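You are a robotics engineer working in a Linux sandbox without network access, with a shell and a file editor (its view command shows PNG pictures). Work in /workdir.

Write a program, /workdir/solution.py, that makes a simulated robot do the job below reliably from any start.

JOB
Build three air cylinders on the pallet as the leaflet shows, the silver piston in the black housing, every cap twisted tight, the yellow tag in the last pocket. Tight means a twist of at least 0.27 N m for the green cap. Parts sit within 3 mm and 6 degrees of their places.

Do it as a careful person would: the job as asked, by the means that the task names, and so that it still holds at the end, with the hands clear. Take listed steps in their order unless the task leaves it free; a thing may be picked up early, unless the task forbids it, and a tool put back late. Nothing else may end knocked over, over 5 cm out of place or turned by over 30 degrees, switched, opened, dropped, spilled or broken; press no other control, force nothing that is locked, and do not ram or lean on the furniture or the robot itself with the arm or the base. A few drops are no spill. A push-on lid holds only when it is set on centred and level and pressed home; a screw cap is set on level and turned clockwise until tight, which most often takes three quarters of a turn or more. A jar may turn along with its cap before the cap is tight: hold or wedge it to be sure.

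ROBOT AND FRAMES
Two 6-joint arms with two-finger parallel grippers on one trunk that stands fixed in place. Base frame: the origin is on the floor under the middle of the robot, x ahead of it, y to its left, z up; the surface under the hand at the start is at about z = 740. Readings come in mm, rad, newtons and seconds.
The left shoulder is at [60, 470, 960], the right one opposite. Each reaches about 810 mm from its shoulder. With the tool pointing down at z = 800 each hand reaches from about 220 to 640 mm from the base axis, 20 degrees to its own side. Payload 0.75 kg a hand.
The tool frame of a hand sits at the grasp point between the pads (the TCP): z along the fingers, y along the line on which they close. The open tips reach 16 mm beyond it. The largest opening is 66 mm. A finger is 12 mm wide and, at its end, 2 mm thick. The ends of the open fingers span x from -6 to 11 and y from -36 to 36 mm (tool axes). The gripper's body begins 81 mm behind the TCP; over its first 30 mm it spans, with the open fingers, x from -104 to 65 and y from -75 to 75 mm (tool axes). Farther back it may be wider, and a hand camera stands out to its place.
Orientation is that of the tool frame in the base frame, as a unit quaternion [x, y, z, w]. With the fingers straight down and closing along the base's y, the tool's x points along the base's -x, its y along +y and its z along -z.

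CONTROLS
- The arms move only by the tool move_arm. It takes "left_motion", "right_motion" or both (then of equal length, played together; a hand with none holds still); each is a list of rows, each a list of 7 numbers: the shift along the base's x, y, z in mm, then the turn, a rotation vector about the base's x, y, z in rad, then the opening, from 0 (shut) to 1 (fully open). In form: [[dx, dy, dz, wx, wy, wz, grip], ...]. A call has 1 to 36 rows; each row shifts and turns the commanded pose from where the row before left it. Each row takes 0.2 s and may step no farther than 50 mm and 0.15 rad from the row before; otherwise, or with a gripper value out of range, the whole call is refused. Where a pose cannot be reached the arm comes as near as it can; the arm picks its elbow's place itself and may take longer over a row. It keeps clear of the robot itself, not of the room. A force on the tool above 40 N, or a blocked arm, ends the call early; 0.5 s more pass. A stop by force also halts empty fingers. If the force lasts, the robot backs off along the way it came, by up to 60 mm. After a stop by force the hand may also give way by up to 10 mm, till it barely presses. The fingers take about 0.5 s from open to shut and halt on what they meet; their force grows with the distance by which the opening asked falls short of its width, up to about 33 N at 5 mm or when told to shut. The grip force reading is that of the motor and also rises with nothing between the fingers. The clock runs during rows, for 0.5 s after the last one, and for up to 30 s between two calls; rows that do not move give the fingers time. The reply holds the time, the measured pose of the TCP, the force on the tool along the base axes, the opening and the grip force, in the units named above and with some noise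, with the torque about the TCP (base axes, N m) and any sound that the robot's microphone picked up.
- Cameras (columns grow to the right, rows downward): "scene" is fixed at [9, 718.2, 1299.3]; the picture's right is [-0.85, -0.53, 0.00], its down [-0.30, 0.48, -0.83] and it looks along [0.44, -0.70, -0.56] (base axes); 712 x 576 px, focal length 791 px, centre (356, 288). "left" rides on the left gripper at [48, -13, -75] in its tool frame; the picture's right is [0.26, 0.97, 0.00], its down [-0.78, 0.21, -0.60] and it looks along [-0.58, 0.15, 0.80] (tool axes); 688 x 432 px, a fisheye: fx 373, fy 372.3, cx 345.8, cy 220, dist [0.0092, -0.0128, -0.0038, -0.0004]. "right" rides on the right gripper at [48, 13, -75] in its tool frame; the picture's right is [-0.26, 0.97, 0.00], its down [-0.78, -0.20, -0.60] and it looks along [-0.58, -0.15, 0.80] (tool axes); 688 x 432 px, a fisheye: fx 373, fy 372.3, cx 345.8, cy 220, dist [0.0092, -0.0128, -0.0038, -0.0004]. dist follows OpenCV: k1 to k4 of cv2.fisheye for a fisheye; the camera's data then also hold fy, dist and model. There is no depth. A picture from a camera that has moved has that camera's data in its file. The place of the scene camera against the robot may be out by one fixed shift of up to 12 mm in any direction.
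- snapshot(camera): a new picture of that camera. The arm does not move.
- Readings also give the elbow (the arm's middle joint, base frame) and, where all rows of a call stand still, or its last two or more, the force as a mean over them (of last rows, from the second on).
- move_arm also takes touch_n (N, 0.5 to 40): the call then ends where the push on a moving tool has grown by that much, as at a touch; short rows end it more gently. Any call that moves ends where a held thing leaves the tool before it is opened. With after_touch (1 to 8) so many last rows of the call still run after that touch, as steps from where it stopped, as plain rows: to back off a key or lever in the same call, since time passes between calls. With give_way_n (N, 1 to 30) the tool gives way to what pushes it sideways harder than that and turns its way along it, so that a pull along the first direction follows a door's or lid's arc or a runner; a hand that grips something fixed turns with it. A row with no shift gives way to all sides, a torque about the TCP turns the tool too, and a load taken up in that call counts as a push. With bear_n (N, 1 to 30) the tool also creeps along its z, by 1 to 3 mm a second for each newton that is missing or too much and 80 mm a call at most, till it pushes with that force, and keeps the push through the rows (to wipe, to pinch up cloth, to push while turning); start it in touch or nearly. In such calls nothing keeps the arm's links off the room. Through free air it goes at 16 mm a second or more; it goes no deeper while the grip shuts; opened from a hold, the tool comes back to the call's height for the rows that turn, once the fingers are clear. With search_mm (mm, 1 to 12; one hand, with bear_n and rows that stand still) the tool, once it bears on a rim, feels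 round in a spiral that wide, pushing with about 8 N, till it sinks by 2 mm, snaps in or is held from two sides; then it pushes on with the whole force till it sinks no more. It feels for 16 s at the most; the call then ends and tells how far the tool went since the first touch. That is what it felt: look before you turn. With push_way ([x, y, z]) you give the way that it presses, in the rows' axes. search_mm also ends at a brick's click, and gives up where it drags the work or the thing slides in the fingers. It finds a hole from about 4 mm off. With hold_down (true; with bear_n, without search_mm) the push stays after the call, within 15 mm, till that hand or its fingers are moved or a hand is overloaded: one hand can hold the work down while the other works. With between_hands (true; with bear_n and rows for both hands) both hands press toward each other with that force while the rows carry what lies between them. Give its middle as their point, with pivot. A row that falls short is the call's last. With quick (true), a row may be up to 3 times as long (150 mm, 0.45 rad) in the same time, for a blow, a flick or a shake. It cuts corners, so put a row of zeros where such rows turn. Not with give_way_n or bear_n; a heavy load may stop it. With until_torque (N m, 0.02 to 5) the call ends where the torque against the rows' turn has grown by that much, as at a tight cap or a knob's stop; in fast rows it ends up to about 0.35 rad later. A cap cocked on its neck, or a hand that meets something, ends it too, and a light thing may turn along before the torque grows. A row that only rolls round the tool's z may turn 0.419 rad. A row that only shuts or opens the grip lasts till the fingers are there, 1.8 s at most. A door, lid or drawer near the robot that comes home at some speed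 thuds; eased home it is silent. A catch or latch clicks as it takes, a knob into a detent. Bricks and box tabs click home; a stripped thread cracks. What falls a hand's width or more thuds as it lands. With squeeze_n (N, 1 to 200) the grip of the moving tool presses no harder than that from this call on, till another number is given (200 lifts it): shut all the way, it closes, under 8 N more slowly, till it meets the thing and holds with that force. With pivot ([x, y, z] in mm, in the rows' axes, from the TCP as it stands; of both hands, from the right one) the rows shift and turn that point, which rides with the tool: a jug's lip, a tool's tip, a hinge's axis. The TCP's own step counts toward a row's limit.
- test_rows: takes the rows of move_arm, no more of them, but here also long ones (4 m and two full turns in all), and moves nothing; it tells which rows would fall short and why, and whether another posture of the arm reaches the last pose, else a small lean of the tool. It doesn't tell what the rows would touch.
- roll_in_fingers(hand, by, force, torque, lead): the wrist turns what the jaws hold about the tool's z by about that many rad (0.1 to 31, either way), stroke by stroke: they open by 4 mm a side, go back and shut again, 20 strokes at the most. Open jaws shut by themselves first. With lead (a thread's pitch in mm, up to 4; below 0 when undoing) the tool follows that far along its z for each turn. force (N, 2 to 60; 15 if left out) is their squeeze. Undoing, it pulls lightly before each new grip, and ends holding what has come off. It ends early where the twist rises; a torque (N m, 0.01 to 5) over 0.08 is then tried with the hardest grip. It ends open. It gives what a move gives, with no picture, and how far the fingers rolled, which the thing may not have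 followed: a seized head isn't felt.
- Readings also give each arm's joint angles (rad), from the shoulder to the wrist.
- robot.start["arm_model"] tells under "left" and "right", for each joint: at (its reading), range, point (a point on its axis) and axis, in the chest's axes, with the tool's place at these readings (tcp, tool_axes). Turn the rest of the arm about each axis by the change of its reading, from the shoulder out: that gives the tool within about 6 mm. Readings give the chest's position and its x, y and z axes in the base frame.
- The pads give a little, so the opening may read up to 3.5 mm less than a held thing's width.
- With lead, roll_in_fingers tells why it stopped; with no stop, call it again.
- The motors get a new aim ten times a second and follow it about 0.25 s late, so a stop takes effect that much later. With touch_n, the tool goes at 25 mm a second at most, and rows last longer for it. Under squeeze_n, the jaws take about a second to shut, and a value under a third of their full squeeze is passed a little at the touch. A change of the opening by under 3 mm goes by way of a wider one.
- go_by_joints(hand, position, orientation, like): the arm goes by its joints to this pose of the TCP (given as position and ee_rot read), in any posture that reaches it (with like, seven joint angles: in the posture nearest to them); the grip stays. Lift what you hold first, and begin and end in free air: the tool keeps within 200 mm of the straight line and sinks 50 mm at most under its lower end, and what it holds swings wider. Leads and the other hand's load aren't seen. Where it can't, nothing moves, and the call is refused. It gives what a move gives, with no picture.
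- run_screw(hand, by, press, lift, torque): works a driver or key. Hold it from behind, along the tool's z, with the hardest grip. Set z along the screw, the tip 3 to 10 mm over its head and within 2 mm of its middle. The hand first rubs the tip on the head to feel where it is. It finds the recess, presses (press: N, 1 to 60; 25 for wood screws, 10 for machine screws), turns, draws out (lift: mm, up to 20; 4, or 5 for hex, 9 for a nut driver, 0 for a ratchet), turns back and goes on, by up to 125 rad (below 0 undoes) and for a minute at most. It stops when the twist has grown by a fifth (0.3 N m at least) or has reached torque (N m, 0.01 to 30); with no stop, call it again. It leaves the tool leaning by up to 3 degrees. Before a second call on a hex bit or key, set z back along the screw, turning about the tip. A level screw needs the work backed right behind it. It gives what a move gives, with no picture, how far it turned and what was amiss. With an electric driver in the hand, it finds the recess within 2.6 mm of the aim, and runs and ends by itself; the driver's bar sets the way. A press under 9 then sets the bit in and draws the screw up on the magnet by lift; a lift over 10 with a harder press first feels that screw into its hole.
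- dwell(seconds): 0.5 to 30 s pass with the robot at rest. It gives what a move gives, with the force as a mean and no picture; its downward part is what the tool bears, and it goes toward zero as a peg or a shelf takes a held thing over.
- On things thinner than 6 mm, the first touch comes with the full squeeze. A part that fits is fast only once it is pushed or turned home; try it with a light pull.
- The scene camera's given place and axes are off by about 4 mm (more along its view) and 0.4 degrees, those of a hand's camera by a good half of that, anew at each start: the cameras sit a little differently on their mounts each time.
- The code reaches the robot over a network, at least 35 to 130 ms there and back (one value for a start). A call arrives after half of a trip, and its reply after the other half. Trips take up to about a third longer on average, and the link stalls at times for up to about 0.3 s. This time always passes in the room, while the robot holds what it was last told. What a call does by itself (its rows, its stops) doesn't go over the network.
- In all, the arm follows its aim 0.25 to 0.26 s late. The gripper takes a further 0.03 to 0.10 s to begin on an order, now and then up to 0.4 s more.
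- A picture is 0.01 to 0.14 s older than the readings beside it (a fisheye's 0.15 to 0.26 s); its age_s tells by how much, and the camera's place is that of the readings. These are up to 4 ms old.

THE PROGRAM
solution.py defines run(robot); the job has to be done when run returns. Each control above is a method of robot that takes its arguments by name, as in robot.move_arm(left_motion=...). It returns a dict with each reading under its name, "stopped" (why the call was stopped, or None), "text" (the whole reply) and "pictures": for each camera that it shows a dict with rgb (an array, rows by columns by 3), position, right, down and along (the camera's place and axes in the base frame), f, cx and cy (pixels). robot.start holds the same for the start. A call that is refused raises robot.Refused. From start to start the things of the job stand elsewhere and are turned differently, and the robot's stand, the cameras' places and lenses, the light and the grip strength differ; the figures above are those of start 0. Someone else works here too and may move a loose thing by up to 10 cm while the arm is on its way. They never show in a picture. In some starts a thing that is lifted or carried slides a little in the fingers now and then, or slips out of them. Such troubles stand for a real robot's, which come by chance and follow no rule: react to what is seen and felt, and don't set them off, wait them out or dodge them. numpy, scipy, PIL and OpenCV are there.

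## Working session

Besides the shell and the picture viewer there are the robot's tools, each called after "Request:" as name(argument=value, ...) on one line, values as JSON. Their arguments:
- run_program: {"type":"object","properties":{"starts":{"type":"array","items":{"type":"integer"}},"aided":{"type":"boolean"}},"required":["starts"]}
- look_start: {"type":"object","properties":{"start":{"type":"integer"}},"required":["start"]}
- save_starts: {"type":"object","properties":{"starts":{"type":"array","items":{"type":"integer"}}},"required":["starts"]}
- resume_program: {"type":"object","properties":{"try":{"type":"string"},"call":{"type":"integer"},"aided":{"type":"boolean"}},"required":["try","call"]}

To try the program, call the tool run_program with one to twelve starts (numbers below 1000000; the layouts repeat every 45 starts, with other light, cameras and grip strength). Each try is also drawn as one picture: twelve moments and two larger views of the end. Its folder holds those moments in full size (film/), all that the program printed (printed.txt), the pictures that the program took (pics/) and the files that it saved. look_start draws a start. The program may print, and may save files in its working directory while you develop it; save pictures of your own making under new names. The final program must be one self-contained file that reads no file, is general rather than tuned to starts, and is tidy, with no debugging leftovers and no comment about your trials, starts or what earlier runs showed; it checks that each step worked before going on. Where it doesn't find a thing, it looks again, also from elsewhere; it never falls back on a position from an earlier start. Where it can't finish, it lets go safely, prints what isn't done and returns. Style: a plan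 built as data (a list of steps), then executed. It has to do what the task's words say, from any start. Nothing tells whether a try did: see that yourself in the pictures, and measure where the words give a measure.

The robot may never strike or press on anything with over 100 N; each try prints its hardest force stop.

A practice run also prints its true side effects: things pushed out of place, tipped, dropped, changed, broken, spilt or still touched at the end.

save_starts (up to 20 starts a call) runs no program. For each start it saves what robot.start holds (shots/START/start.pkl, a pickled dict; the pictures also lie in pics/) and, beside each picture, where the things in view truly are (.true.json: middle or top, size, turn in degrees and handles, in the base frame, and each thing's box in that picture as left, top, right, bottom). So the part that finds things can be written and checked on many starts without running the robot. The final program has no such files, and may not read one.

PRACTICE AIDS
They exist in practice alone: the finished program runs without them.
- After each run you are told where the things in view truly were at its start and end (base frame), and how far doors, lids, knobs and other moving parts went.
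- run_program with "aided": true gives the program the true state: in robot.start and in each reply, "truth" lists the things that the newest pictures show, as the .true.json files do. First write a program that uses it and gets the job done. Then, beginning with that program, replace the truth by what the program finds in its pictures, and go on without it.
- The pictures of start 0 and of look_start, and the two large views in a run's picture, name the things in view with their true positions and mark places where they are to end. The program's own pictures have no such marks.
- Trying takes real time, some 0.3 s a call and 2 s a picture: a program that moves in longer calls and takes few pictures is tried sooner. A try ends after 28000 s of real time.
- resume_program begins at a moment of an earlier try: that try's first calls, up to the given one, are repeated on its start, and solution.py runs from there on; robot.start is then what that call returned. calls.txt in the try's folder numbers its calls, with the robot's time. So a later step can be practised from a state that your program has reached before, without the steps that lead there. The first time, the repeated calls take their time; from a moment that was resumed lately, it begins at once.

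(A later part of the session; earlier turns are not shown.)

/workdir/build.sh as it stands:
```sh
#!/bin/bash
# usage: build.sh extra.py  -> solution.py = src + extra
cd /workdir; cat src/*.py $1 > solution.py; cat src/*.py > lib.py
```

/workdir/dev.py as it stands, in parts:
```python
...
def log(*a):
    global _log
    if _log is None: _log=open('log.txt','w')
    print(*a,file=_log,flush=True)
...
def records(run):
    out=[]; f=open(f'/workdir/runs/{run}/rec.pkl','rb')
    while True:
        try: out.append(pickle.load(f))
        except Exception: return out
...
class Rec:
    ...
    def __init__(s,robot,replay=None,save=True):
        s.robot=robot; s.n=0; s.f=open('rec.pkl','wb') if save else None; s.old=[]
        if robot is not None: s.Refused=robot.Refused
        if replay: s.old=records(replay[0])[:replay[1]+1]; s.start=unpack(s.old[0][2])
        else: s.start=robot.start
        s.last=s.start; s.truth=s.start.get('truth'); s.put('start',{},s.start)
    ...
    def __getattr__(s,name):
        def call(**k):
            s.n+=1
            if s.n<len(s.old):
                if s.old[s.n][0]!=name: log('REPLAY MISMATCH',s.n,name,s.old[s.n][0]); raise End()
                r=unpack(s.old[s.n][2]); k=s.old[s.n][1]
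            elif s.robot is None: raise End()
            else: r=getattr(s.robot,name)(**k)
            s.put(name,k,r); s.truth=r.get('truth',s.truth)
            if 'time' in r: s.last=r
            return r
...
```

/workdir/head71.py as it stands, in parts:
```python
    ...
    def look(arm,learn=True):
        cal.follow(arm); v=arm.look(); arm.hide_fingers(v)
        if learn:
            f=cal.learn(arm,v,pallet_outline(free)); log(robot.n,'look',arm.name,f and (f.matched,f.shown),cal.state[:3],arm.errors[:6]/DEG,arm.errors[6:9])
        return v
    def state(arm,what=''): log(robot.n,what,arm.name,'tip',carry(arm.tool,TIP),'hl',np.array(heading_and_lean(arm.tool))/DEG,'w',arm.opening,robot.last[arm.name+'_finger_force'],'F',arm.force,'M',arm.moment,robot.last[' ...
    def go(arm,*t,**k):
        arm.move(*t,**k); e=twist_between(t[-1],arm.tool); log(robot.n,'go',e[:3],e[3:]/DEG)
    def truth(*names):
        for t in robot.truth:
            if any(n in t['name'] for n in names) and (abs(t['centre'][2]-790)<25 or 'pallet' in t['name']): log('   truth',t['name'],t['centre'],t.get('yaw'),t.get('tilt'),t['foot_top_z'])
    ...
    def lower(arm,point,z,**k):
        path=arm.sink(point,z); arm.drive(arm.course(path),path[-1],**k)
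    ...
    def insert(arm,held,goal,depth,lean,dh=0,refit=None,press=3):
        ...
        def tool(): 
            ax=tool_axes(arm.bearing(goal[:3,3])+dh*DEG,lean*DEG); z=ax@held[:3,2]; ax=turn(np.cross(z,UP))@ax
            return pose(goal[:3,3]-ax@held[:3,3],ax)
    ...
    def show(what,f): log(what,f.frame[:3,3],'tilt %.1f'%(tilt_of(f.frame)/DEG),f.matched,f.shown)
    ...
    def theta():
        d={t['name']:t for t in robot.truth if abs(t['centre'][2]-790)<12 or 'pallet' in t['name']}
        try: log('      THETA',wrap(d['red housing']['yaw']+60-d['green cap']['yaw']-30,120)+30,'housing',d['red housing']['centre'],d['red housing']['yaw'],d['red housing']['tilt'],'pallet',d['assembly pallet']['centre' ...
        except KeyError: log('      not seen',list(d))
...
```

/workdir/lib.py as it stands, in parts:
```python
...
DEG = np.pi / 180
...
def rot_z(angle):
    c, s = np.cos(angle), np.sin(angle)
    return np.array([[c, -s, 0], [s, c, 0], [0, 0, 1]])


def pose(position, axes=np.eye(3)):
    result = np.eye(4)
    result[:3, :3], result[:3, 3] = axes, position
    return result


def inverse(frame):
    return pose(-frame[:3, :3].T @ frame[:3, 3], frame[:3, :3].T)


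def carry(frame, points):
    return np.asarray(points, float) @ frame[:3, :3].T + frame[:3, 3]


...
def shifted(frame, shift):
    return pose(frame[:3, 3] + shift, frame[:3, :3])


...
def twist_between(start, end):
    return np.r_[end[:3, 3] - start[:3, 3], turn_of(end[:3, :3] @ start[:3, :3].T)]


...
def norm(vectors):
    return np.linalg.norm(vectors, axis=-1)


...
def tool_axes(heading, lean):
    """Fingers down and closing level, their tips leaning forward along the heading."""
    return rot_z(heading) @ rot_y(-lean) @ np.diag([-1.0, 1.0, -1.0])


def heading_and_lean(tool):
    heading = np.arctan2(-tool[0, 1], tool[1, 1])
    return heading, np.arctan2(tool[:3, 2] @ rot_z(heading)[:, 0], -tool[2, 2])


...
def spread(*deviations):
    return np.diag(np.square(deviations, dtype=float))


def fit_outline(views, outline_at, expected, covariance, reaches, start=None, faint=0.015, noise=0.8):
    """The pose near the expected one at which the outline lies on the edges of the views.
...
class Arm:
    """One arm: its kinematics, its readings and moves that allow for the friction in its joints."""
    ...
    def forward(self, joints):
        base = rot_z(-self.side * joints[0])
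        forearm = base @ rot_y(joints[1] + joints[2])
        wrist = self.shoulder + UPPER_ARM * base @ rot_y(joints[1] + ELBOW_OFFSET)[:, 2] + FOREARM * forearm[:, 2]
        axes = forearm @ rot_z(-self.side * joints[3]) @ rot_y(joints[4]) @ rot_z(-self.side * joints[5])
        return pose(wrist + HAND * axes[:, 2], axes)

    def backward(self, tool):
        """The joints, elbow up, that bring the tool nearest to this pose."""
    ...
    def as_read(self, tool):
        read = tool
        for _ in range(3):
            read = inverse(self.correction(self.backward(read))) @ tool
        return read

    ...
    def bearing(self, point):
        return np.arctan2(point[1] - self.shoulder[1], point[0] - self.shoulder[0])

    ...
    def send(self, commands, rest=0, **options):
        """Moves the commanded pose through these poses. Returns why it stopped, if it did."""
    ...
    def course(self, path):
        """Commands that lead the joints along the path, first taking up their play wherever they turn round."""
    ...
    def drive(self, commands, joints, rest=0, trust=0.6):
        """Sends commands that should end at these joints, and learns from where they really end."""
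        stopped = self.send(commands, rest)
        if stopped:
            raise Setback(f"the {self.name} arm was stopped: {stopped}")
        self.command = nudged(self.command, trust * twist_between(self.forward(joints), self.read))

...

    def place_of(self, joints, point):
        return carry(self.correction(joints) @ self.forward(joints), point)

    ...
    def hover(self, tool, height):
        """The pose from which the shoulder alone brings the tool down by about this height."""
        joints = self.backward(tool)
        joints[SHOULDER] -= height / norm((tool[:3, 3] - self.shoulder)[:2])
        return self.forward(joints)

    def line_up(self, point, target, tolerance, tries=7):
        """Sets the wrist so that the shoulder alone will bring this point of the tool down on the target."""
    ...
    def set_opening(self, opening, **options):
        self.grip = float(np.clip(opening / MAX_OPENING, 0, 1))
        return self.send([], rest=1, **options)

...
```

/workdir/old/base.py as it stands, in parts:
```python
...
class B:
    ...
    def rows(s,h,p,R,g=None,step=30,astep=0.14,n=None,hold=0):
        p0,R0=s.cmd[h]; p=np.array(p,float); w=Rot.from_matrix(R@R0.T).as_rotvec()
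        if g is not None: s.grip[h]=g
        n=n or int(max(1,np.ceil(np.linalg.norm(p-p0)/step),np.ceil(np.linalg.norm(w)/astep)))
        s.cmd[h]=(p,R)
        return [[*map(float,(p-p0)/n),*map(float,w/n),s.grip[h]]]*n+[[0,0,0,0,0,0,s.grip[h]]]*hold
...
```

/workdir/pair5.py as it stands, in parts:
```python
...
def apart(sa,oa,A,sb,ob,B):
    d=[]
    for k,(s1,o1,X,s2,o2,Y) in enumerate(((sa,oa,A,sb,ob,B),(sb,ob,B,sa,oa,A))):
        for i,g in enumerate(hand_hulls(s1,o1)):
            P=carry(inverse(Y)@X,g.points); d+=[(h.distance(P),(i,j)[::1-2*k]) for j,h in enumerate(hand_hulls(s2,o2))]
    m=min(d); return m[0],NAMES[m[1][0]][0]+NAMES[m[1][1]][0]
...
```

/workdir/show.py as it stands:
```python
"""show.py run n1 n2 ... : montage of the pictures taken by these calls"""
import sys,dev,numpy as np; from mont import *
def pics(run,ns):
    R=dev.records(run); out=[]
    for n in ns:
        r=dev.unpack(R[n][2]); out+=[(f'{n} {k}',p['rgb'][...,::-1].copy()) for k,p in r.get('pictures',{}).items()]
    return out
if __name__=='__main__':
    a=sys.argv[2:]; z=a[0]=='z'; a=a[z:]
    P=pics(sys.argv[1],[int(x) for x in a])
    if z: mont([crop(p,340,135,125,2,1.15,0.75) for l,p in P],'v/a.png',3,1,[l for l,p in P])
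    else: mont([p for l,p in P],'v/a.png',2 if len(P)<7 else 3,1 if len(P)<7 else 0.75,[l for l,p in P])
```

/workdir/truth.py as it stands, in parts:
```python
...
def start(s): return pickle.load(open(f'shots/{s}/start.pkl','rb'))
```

```bash
cd /workdir && cp exp.py exp25.py && cp head71.py exp.py && cat >> exp.py <<'E'
    P=np.array([3.6,0,16.55])
    def capat(v,expected,s=3):
        f=fit_outline([v],cap_outline,expected,spread(s,s,1,.01,.01,.001),(14,9,6,4,3,2.5)); show('cap',f); return f.frame
    def roll(arm,angle,step=8,**k):
        q=arm.backward(arm.command); rows=[]
        n=int(np.ceil(abs(angle)/step))
        for a in np.linspace(0,angle,n+1)[1:]: rows.append(arm.command@pose([0,0,0],rot_z(a*DEG)) if 0 else arm.command@pose(P)@pose([0,0,0],rot_z(a*DEG))@pose(-P))
        return arm.send(rows,**k)
    def set_on(depth,dh,opening=48):
        nonlocal c
        ax=tool_axes(L.bearing(c)+dh*DEG,0); L.grip=opening/66
        go(L,shifted(L.tool,[0,0,max(0,810+16-L.tool[2,3])]),pose(c+[0,0,20]-ax@P,ax),rest=1); v=look(L,False)
        c=capat(v,pose(c-[0,0,8]))[:3,3]+[0,0,8]
        go(L,L.hover(pose(c-ax@P,ax),6),step=8); log('line up',L.line_up(P,c-[0,0,depth],0.7)); lower(L,P,c[2]-depth); log('error',carry(L.tool,P)-c+[0,0,depth])
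    go(L,shifted(L.tool,[0,0,15]))
    set_on(3,30); v=look(L,False); log('cap in hand',carry(inverse(L.tool),capat(v,pose(c-[0,0,8]),1)[:3,3]+[0,0,8])-P)
    L.set_opening(0); state(L,'shut'); look(L,False)
    for i in range(4): roll(L,15); state(L,'run down')
    look(L,False); theta()
    L.set_opening(48); lower(L,P,c[2]-10); L.set_opening(0); state(L,'deep'); held=inverse(L.tool)@pose(c)
    go(L,shifted(L.tool,[0,0,20]),step=10); go(L,shifted(L.tool,[0,0,90])); 
    M=np.array([350,0,905.]); ax=tool_axes(L.bearing(M)+30*DEG,0); go(L,pose(M-ax@held[:3,3],ax),rest=1); v=look(L,False); truth('red')
    top=capat(v,L.tool@held@pose([0,0,-8]),1)@pose([0,0,8]); held=inverse(L.tool)@top; log('held',held[:3,3])
    ax=tool_axes(97*DEG,90*DEG); G=np.array([3.6,0,11]); foot=lambda: carry(L.tool@held,[0,0,-29+5])
    R.grip=60/66; q0=R.backward(R.read); q1=R.backward(R.as_read(pose(foot()-ax@(G+[0,0,60]),ax))); path=list(np.linspace(q0,q1,25)[1:]); log(q0,q1,[R.forward(q)[:3,3] for q in path[::4]])
    R.drive(R.course(path),path[-1],rest=1); state(R,'arrived'); look(R,False)
    go(R,pose(foot()-ax@(G+[0,0,35]),ax),step=10,rest=1); look(R,False); robot.snapshot(camera='scene'); look(L,False)
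    go(R,pose(foot()-ax@G,ax),step=8,rest=1); look(R,False); look(L,False)
    R.set_opening(0); state(R,'holds'); state(L); look(R,False); robot.snapshot(camera='scene')
    L.set_opening(48); state(L,'open'); v=look(L,False); top=capat(v,L.tool@held@pose([0,0,-8]),2)@pose([0,0,8]); log('top in hand',carry(inverse(L.tool),top[:3,3])-P)
    c=top[:3,3]; go(L,shifted(L.tool,[0,0,14]),step=5); log('line up',L.line_up(P,c-[0,0,3],0.7)); lower(L,P,c[2]-3); v=look(L,False); top=capat(v,top@pose([0,0,-8]),2)@pose([0,0,8]); log('top in hand',carry(inverse(L.tool),top[:3,3])-P)
    L.set_opening(0); state(L,'rim')
    def yaws(): log('   yaws',[(t['name'],t['yaw'],t['tilt'],t['centre']) for t in robot.truth if t['centre'][2]>850])
    look(L,False); yaws()
    for i in range(16):
        roll(L,5,rest=1); tau=L.moment@L.read[:3,2]; log(robot.n,'h %.1f'%(heading_and_lean(L.read)[0]/DEG),'tau %.2f'%tau,'dq6 %.3f'%(L.backward(L.command)-L.backward(L.read))[5],'R M',R.moment,'F',L.force,R.force)
        if i%4==3: look(L,False); yaws()
        if abs(tau)>0.5: break
    look(L,False); yaws(); look(R,False); robot.snapshot(camera='scene')
E
./build.sh exp.py
```

```text
(no output)
```

Request:
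resume_program(try="017_start11", call=71, aided=true)

```text
start 11: the program ran to its end; ended at 148 s after 62 calls; force stops 0; side effects: ac red is still touched; ac cap0 is still touched; picture: runs/026_start11/film.png
truly, at the start (base frame, mm): assembly pallet middle [430.0, 10.0, 757.0], turned -90.0 degrees; red housing middle [329.0, -8.0, 752.0], turned 13.0 degrees; black piston middle [387.0, -200.0, 750.0], turned 124.0 degrees; bronze spring middle [541.0, 112.0, 748.0], turned 105.0 degrees; black housing middle [229.0, -65.0, 752.0], turned -88.0 degrees; silver piston middle [456.0, -130.0, 764.0], turned 48.0 degrees; bronze spring middle [562.0, -35.0, 748.0], turned 103.0 degrees; silver housing middle [265.0, 58.0, 752.0], turned -74.0 degrees; black piston middle [525.0, -48.0, 750.0], turned -96.0 degrees; bronze spring middle [306.0, 112.0, 748.0], turned 174.0 degrees; yellow data tag middle [253.0, 171.0, 749.0], turned -92.0 degrees; green cap middle [329.0, 176.0, 765.0], turned -86.0 degrees; green cap middle [401.0, 181.0, 765.0], turned -86.0 degrees; green cap middle [473.0, 187.0, 765.0], turned -86.0 degrees; cap holder middle [401.0, 181.0, 752.0], turned -86.0 degrees; red t-shirt middle [483.0, 368.0, 764.0]
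truly, at the end (base frame, mm): assembly pallet middle [430.0, 10.0, 757.0], turned -90.0 degrees; red housing middle [355.0, -2.0, 882.0], turned 14.0 degrees; black piston middle [387.0, -200.0, 750.0], turned 124.0 degrees; bronze spring middle [541.0, 112.0, 748.0], turned 105.0 degrees; black housing middle [229.0, -65.0, 752.0], turned -88.0 degrees; silver piston middle [456.0, -130.0, 764.0], turned 48.0 degrees; bronze spring middle [562.0, -35.0, 748.0], turned 103.0 degrees; silver housing middle [265.0, 58.0, 752.0], turned -74.0 degrees; black piston middle [525.0, -48.0, 750.0], turned -96.0 degrees; bronze spring middle [306.0, 112.0, 748.0], turned 174.0 degrees; yellow data tag middle [253.0, 171.0, 749.0], turned -92.0 degrees; green cap middle [355.0, -2.0, 895.0], turned -109.0 degrees; green cap middle [401.0, 181.0, 765.0], turned -86.0 degrees; green cap middle [473.0, 187.0, 765.0], turned -86.0 degrees; piston holder middle [406.0, -139.0, 750.0], turned -92.0 degrees; cap holder middle [401.0, 181.0, 752.0], turned -86.0 degrees
```

```bash
cd /workdir && sed -n '/^N /,$p' runs/026_start11/log.txt | cut -c1-260; grep -n snapshot runs/026_start11/calls.txt | tail -24 | cut -c1-60 | tr '\n' ' '
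```

```text
N 71
72 go [-1.15  0.94 -1.69] [ 0.13  0.22 -0.02]
73 go [ 2.55 -0.7   5.66] [-0.39 -0.37  0.09]
cap [465.74  69.07 791.8 ] tilt 0.3 76 76
75 go [ 0.42  0.3  -1.77] [-0.09 -0.04  0.12]
line up True
error [-0.7   1.24 -2.49]
cap [465.25  69.46 791.58] tilt 0.1 71 76
cap in hand [-0.39 -0.76 -5.28]
78 shut left tip [465.63  69.96 794.25] hl [-14.55  -0.28] w 38.6 32.4 F [-1.   1.3  0.5] M [-0.2  -0.07  0.04] None
80 run down left tip [465.18  70.56 794.18] hl [-29.28  -0.6 ] w 38.6 33.1 F [-11.3  11.3   1.3] M [-0.14 -0.2   0.02] None
81 run down left tip [465.52  70.26 794.26] hl [-44.4   -0.37] w 38.6 32.8 F [-5.5  6.2  2. ] M [-0.12 -0.22  0.03] None
82 run down left tip [465.55  69.54 794.25] hl [-59.07  -0.38] w 38.6 33.2 F [-4.8  4.2  3.3] M [-0.12 -0.19  0.01] None
83 run down left tip [465.51  69.62 794.13] hl [-74.2   -0.22] w 38.6 33.1 F [ 0.1 -1.2  4.1] M [-0.09 -0.17  0.07] None
      THETA 0.0 housing [466.0, 69.0, 783.0] -31.0 0 pallet [430.0, 10.0, 757.0] -90.0
87 deep left tip [465.23  69.74 791.42] hl [-74.61  -0.21] w 38.7 33.0 F [ 3.5 -4.2  5.1] M [0.15 0.12 0.03] None
88 go [-1.87  1.82 -2.39] [ 0.3   0.21 -0.02]
89 go [-0.42 -0.09  4.69] [-0.15 -0.17  0.01]
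90 go [ 1.01 -1.93 -3.56] [-0.04  0.18 -0.23]
cap [350.71  -2.03 893.64] tilt 0.2 50 51
held [2.46 0.13 7.43]
[ 0.61  0.07  1.98 -0.06  0.89  0.08] [ 0.57  0.73  1.94  1.91  1.38 -2.63] [array([ 371.38, -250.42,  910.35]), array([ 329.57, -216.09,  879.09]), array([ 297.05, -176.72,  865.74]), array([ 281.43, -136.38,  865.59]), array([ 286.88, -100.49,  871.61]), arr
92 arrived right tip [358.14 -56.52 876.79] hl [96.97 89.68] w 60.0 0.0 F [-4.3 -2.7  4.6] M [-0.28 -0.05  0.  ] None
94 go [0.59 0.66 0.13] [-0.11 -0.29 -0.04]
98 go [ 0.52 -0.75  0.42] [-0.21 -0.04 -0.1 ]
101 holds right tip [350.2    2.66 878.7 ] hl [96.97 89.86] w 38.9 33.1 F [-5.5 -5.3  5.6] M [-0.26 -0.1  -0.03] None
101  left tip [350.89  -1.42 893.87] hl [-28.44   0.01] w 38.7 33.1 F [ 3.3 -3.9 -0.6] M [ 0.07 -0.02 -0.07] None
104 open left tip [350.08  -1.81 893.96] hl [-28.55   0.  ] w 47.6 0.2 F [ 4.4 -4.3 -1.5] M [-0.14  0.04  0.  ] None
cap [351.2   -1.62 893.61] tilt 0.7 65 70
top in hand [-1.45  0.76 -8.2 ]
106 go [-0.23  0.85 -3.08] [ 0.28  0.17 -0.02]
line up True
cap [351.68  -0.94 893.79] tilt 0.8 72 76
top in hand [-0.15  0.63  0.69]
111 rim left tip [351.65  -0.65 898.29] hl [-28.56  -0.36] w 38.7 32.8 F [-0.6  1.3  0.9] M [-0.01  0.02 -0.03] None
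   yaws [('red housing', 15.0, 0, [352.0, -1.0, 885.0]), ('green cap', -45.0, 0, [352.0, -1.0, 898.0]), ('leaflet', -95.0, 0, [740.0, 48.0, 873.0])]
113 h -32.0 tau -0.28 dq6 -0.027 R M [-0.04 -0.03 -0.12] F [-7.7 11.9  0. ] [-2.3 -1.8  2. ]
114 h -36.7 tau -0.31 dq6 -0.032 R M [ 0.04 -0.01 -0.16] F [-4.8  7.9  1.1] [-1.3 -2.9  1.8]
115 h -41.0 tau -0.43 dq6 -0.044 R M [ 0.04 -0.06 -0.25] F [-3.3  4.5  0.9] [-2.1 -0.5  2.4]
116 h -46.7 tau -0.28 dq6 -0.033 R M [ 0.24  0.06 -0.21] F [ 4.1 -6.9  4.8] [-1.9 -2.4  0.8]
   yaws [('red housing', 14.0, 0, [354.0, -2.0, 885.0]), ('green cap', -62.0, 0, [354.0, -2.0, 898.0]), ('leaflet', -95.0, 0, [740.0, 48.0, 873.0])]
118 h -51.4 tau -0.33 dq6 -0.037 R M [-0.07 -0.08 -0.25] F [-7.  13.4  0.3] [-2.3 -2.   3.1]
119 h -55.9 tau -0.35 dq6 -0.045 R M [-0.01 -0.03 -0.25] F [-5.5  9.1 -0.6] [-2.9 -1.3  1.7]
120 h -61.3 tau -0.27 dq6 -0.038 R M [ 0.18  0.02 -0.2 ] F [ 5.5 -8.3  4.4] [-1.3 -1.2  1. ]
121 h -66.2 tau -0.31 dq6 -0.040 R M [ 0.17  0.03 -0.28] F [ 6.6 -9.5  5.9] [-1.8 -1.8  0.7]
   yaws [('red housing', 14.0, 0, [355.0, -2.0, 885.0]), ('green cap', -79.0, 0, [355.0, -2.0, 897.0])]
123 h -70.5 tau -0.48 dq6 -0.052 R M [ 0.2   0.01 -0.34] F [ 5.9 -9.5  5.6] [-1.2 -2.2  1. ]
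124 h -75.9 tau -0.38 dq6 -0.044 R M [-0.14 -0.02 -0.39] F [-6.7 11.   0.3] [-0.5 -1.2  1.3]
125 h -81.4 tau -0.30 dq6 -0.036 R M [-0.07  0.01 -0.36] F [-2.4  5.9  0.3] [-1.3 -1.3  1.7]
126 h -85.8 tau -0.40 dq6 -0.047 R M [ 0.07  0.05 -0.34] F [ 4.7 -7.7  3.3] [-1.2 -0.8  1.2]
   yaws [('red housing', 14.0, 0, [354.0, -2.0, 884.0]), ('green cap', -98.0, 0, [354.0, -2.0, 897.0])]
128 h -91.0 tau -0.37 dq6 -0.043 R M [ 0.02  0.03 -0.35] F [ 1.7 -2.8  3.5] [-2.1 -0.5  1.7]
129 h -95.4 tau -0.44 dq6 -0.052 R M [ 0.03  0.03 -0.39] F [ 0.7 -3.5  1.9] [-1.7 -1.3  1.7]
130 h -99.8 tau -0.58 dq6 -0.064 R M [-0.08 -0.05 -0.48] F [  8.1 -13.2   2.8] [-0.8 -0.1  1.3]
   yaws [('red housing', 14.0, 0, [355.0, -2.0, 882.0]), ('green cap', -109.0, 0, [355.0, -2.0, 895.0])]
67:67 82.2 s snapshot 69:69 85.7 s snapshot 74:74 95.2 s snapshot 77:77 97.9 s snapshot 79:79 99.5 s snapshot 84:84 103.4 s snapshot 91:91 112.0 s snapshot 93:93 118.0 s snapshot 95:95 119.7 s snapshot 96:96 119.8 s snapshot 97:97 119.8 s snapshot 99:99 121.9 s snapshot 100:100 122.0 s snapshot 102:102 123.5 s snapshot 103:103 123.7 s snapshot 105:105 124.7 s snapshot 110:110 130.9 s snapshot 112:112 133.0 s snapshot 117:117 136.9 s snapshot 122:122 140.9 s snapshot 127:127 145.0 s snapshot 131:131 147.9 s snapshot 132:132 148.1 s snapshot 133:133 148.2 s snapshot 
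```

View /workdir/runs/026_start11/film.png

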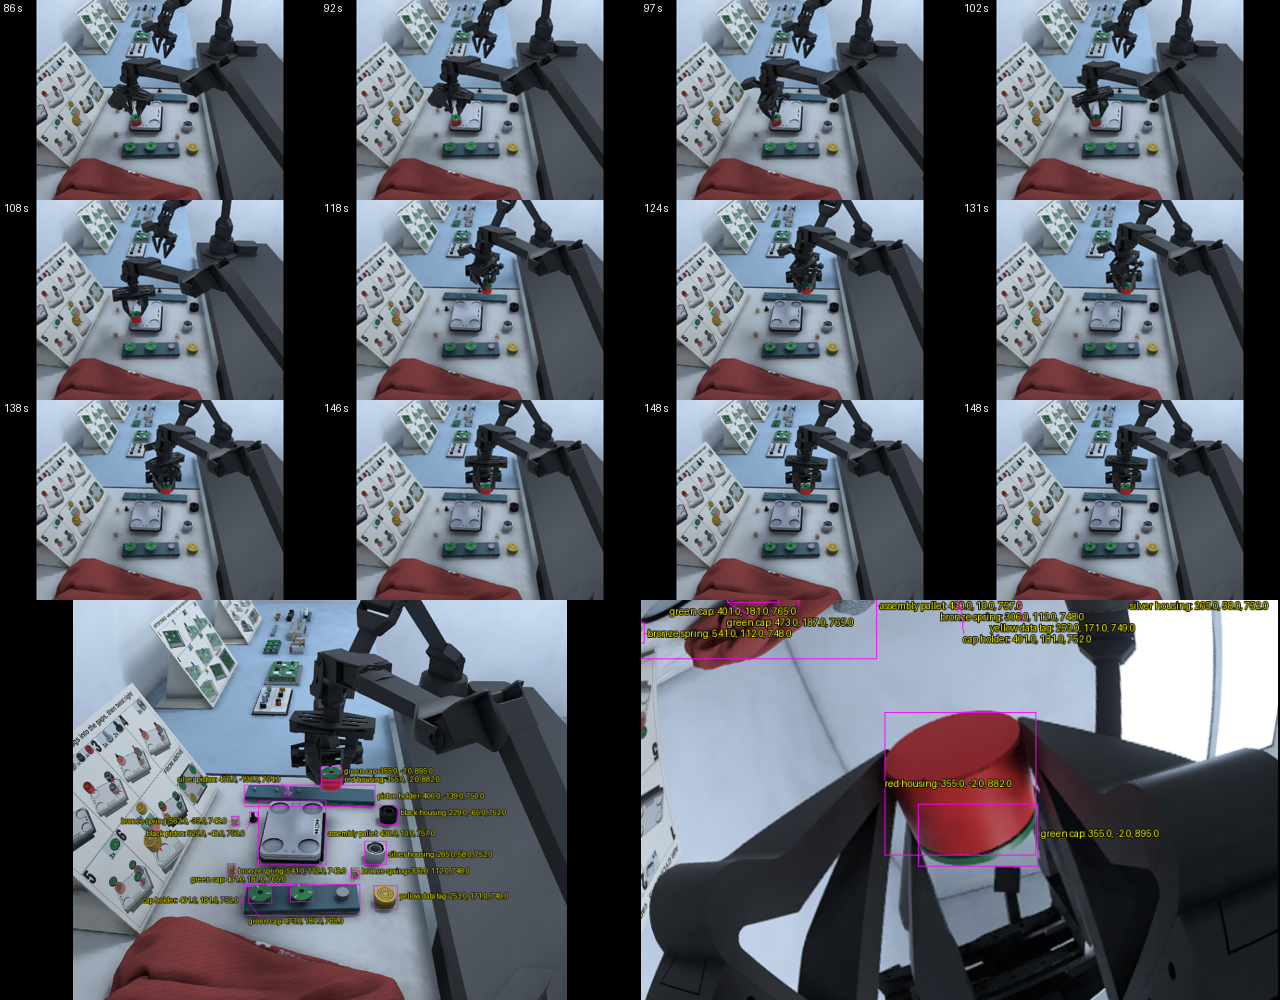

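```bash
cd /workdir && cat > t.py <<'E'
import dev,numpy as np
R=dev.records('026_start11')
for n in list(range(73,80))+list(range(104,113)):
    name,k,r=R[n]; rows=np.array(k.get('left_motion',[[0]*7]))
    print(n,name,len(rows),np.round(rows[:,2],1)[-8:],'t',r.get('time'),r.get('left_position'),np.array(r.get('left_joint angles'))[[1,3,5]] if 'left_position' in r else '',r.get('left_force'),{c:p.get('age_s') for c,p in r.get('pictures',{}).items()})
print(R[110][2].keys()); print({k:v for k,v in R[110][2]['pictures']['left'].items() if k!='rgb'})
E
python3 t.py; python3 show.py 026_start11 z 77 105 110 112 122 131
```

```text
73 move_arm 15 [0.5 0.5 0.5 0.5 0.5 2.  4.4 0. ] t 95.2 [470.7, 65.0, 841.0] [0.93 0.81 1.38] [-2.7, 2.2, 2.2] {}
74 snapshot 1 [0] t None None  None {'left': 0.166}
75 move_arm 4 [-7.3 -6.6 -6.6 -6.6] t 96.7 [470.5, 64.2, 819.4] [0.96 0.83 1.33] [2.0, -1.2, 3.3] {}
76 move_arm 3 [ 1.2 -3.7 -3.7] t 97.9 [468.4, 66.1, 809.6] [0.97 0.84 1.32] [-7.9, 7.0, 2.2] {}
77 snapshot 1 [0] t None None  None {'left': 0.171}
78 move_arm 1 [0.] t 99.4 [468.4, 65.9, 809.0] [0.97 0.84 1.32] [-1.0, 1.3, 0.5] {}
79 snapshot 1 [0] t None None  None {'left': 0.175}
104 move_arm 1 [0.] t 124.7 [352.2, -6.3, 909.3] [0.8  0.83 1.5 ] [4.4, -4.3, -1.5] {}
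105 snapshot 1 [0] t None None  None {'left': 0.164}
106 move_arm 4 [2.8 4.7 6.2 3. ] t 126.2 [352.0, -5.4, 920.2] [0.8  0.8  1.54] [-1.4, 1.6, -4.3] {}
107 move_arm 6 [-5.4 -0.9  0.5 -0.4  0.2 -0.1] t 127.9 [354.4, -7.8, 919.5] [0.8  0.8  1.52] [8.0, -13.4, 1.1] {}
108 move_arm 6 [ 0.1 -0.8  0.5 -0.4  0.2 -0.1] t 129.7 [353.6, -6.2, 919.5] [0.79 0.81 1.52] [-0.9, 1.2, -1.4] {}
109 move_arm 3 [-8.8 -2.5 -2.5] t 130.9 [353.8, -6.1, 918.4] [0.8  0.81 1.52] [-0.4, 0.0, 3.1] {}
110 snapshot 1 [0] t None None  None {'left': 0.168}
111 move_arm 1 [0.] t 132.9 [353.8, -5.3, 913.6] [0.81 0.81 1.52] [-0.6, 1.3, 0.9] {}
112 snapshot 1 [0] t None None  None {'left': 0.186}
dict_keys(['stopped', 'taken', 'truth', 'pictures'])
{'position': array([304.8,   6.4, 991.6]), 'right': array([ 0.24,  0.97, -0.01]), 'down': array([ 0.77, -0.18,  0.61]), 'along': array([ 0.59, -0.15, -0.79]), 'f': 373.0, 'cx': 345.8, 'cy': 220.0, 'fy': 372.3, 'dist': array([ 0.01, -0.01, -0.  , -0.  ]), 'model': 'fisheye', 'age_s': 0.168}
```

View /workdir/v/a.png

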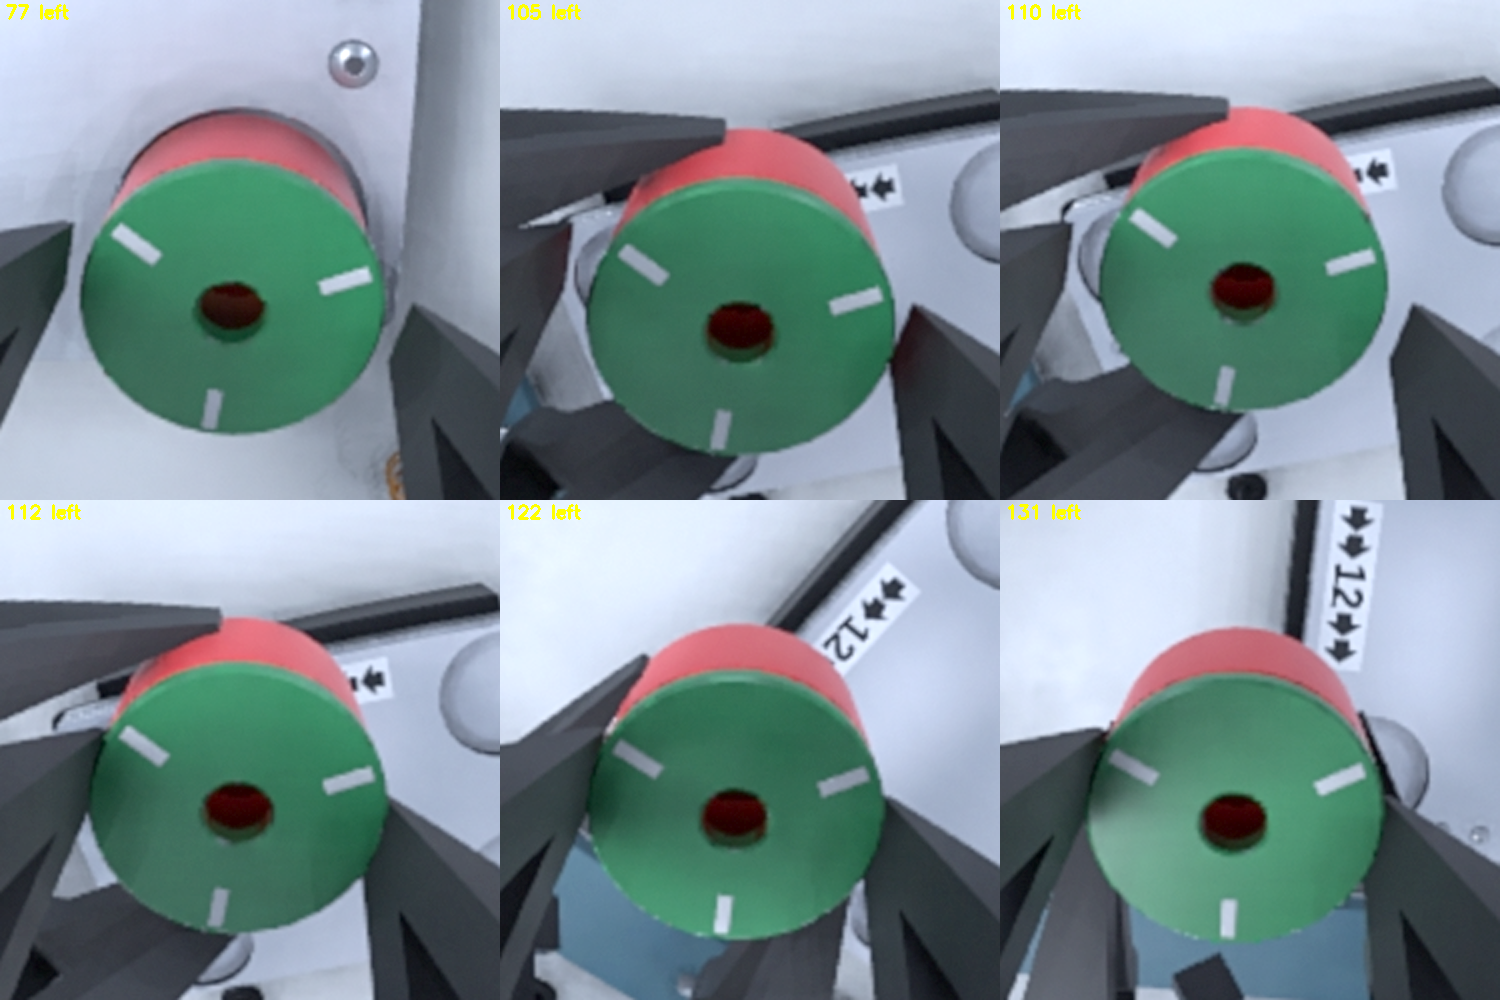

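```bash
cd /workdir && cp exp.py exp26.py && python3 - <<'E'
s=open('dev.py').read()
s=s.replace("            else: r=getattr(s.robot,name)(**k)\n","            else:\n                t0=time.time(); r=getattr(s.robot,name)(**k); s.spent[name]=s.spent.get(name,0)+time.time()-t0\n")
s=s.replace("s.robot=robot; s.n=0;","s.spent={}; s.robot=robot; s.n=0;")
open('dev.py','w').write(s)
s=open('src/c_arm.py').read()
s=s.replace('''    def place_of(self, joints, point):''','''    def swing(self, start, end):
        """Joints along the way on which all of them turn evenly, a row apart."""
        frames = [self.forward(joints) for joints in np.linspace(start, end, 9)]
        steps = np.array([twist_between(*pair) for pair in zip(frames, frames[1:])])
        count = 8 * max(norm(steps[:, :3]).max() / 44, norm(steps[:, 3:]).max() / 0.135)
        return list(np.linspace(start, end, int(count) + 2)[1:])

    def follow(self, path, rest=0):
        """Goes along these joints, and eases into the last."""
        before = path[-2] if len(path) > 1 else self.backward(self.read)
        if abs(path[-1] - before).max() > 0.03:
            path = path[:-1] + [0.3 * before + 0.7 * path[-1], path[-1]]
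        self.drive(self.course(path), path[-1], rest)

    def place_of(self, joints, point):''')
open('src/c_arm.py','w').write(s)
E
cat > exp.py <<'E'
import sys,time; sys.path.insert(0,'/workdir')
import dev; from dev import log
SURVEY={'left':[(250,340,-15,-10),(410,270,-50,0),(400,70,-15,0),(255,130,5,-10)],'right':[(250,-260,10,-10),(410,-210,50,0),(400,-20,15,0),(255,-70,-5,-10)]}
def run(robot):
    t0=time.time(); robot=dev.Rec(robot); L,R=Arm(robot,'left'),Arm(robot,'right'); L.other,R.other=R,L
    def to(arm,x,y,z,h,l,rest=1):
        arm.follow(arm.swing(arm.backward(arm.read),arm.backward(pose([x,y,z],tool_axes(h*DEG,l*DEG)))),rest)
    for a in(L,R): a.grip=1.0; to(a,270,400*a.side,1010,-15*a.side,0,0)
    for a in(R,L):
        for x,y,h,l in SURVEY[a.name]: to(a,x,y,910,h,l); a.look()
        to(a,270,400*a.side,1010,-15*a.side,0,0)
    robot.snapshot(camera='scene'); log(robot.spent,time.time()-t0,robot.last['time'])
E
./build.sh exp.py; python3 - <<'E'
import sys; sys.path.insert(0,'/workdir')
from lib import *; from truth import *
np.set_printoptions(precision=2,suppress=True,linewidth=200)
P=np.array([[*start(s)['left_position'],*start(s)['right_position']] for s in range(45)]); print(P.min(0),P.max(0), np.min(P[:,1]-P[:,4]))
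J=np.array([[*start(s)['left_joint angles'],*start(s)['right_joint angles']] for s in range(45)]); print(J.min(0),J.max(0))
print([ (s,start(s)['chest position'],np.round(start(s)['chest axes'][0],3)) for s in range(0,45,9)])
class Rb: start=start(11)
L,R=Arm(Rb,'left'),Arm(Rb,'right')
SURVEY={'left':[(250,340,-15,-10),(410,270,-50,0),(400,70,-15,0),(255,130,5,-10)],'right':[(250,-260,10,-10),(410,-210,50,0),(400,-20,15,0),(255,-70,-5,-10)]}
for a in (L,R):
    print(a.backward(pose([270,400*a.side,1010],tool_axes(-15*a.side*DEG,0))))
    for x,y,h,l in SURVEY[a.name]: print(a.backward(pose([x,y,910],tool_axes(h*DEG,l*DEG))))
E
```

```text
[ 261.9   20.7  962.   268.  -751.4  957.9] [ 438.2  380.3 1093.2  427.7  -19.6 1092.2] 190.1
[ 0.28 -0.21  0.    0.83 -0.    1.38  0.28 -0.65 -0.04  0.    0.86 -0.    1.37 -0.65] [1.06 0.7  0.   1.76 0.   1.79 1.06 1.1  0.68 0.   1.68 0.   1.74 1.1 ]
[(0, [-0.1, 0.1, 960.0], array([ 1., -0.,  0.])), (9, [-0.0, 0.0, 959.9], array([ 1., -0.,  0.])), (18, [-0.1, 0.0, 959.9], array([ 1., -0.,  0.])), (27, [-0.1, 0.0, 959.9], array([1., 0., 0.])), (36, [-0.1, 0.2, 960.0], array([1., 0., 0.]))]
[ 0.32 -0.44  2.17 -0.    1.42  0.06]
[ 0.56 -0.17  2.3   0.05  1.18  0.27]
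[ 0.52  0.25  1.76 -0.    1.14 -0.35]
[ 0.87  0.65  1.09 -0.    1.4   0.6 ]
[0.97 0.26 1.74 0.16 1.22 1.  ]
[ 0.32 -0.44  2.17  0.    1.42  0.06]
[ 0.77 -0.02  2.13  0.11  1.18  0.54]
[ 0.64  0.35  1.61  0.    1.19 -0.23]
[0.92 0.85 0.74 0.   1.56 0.66]
[1.05 0.42 1.5  0.16 1.3  1.08]
```

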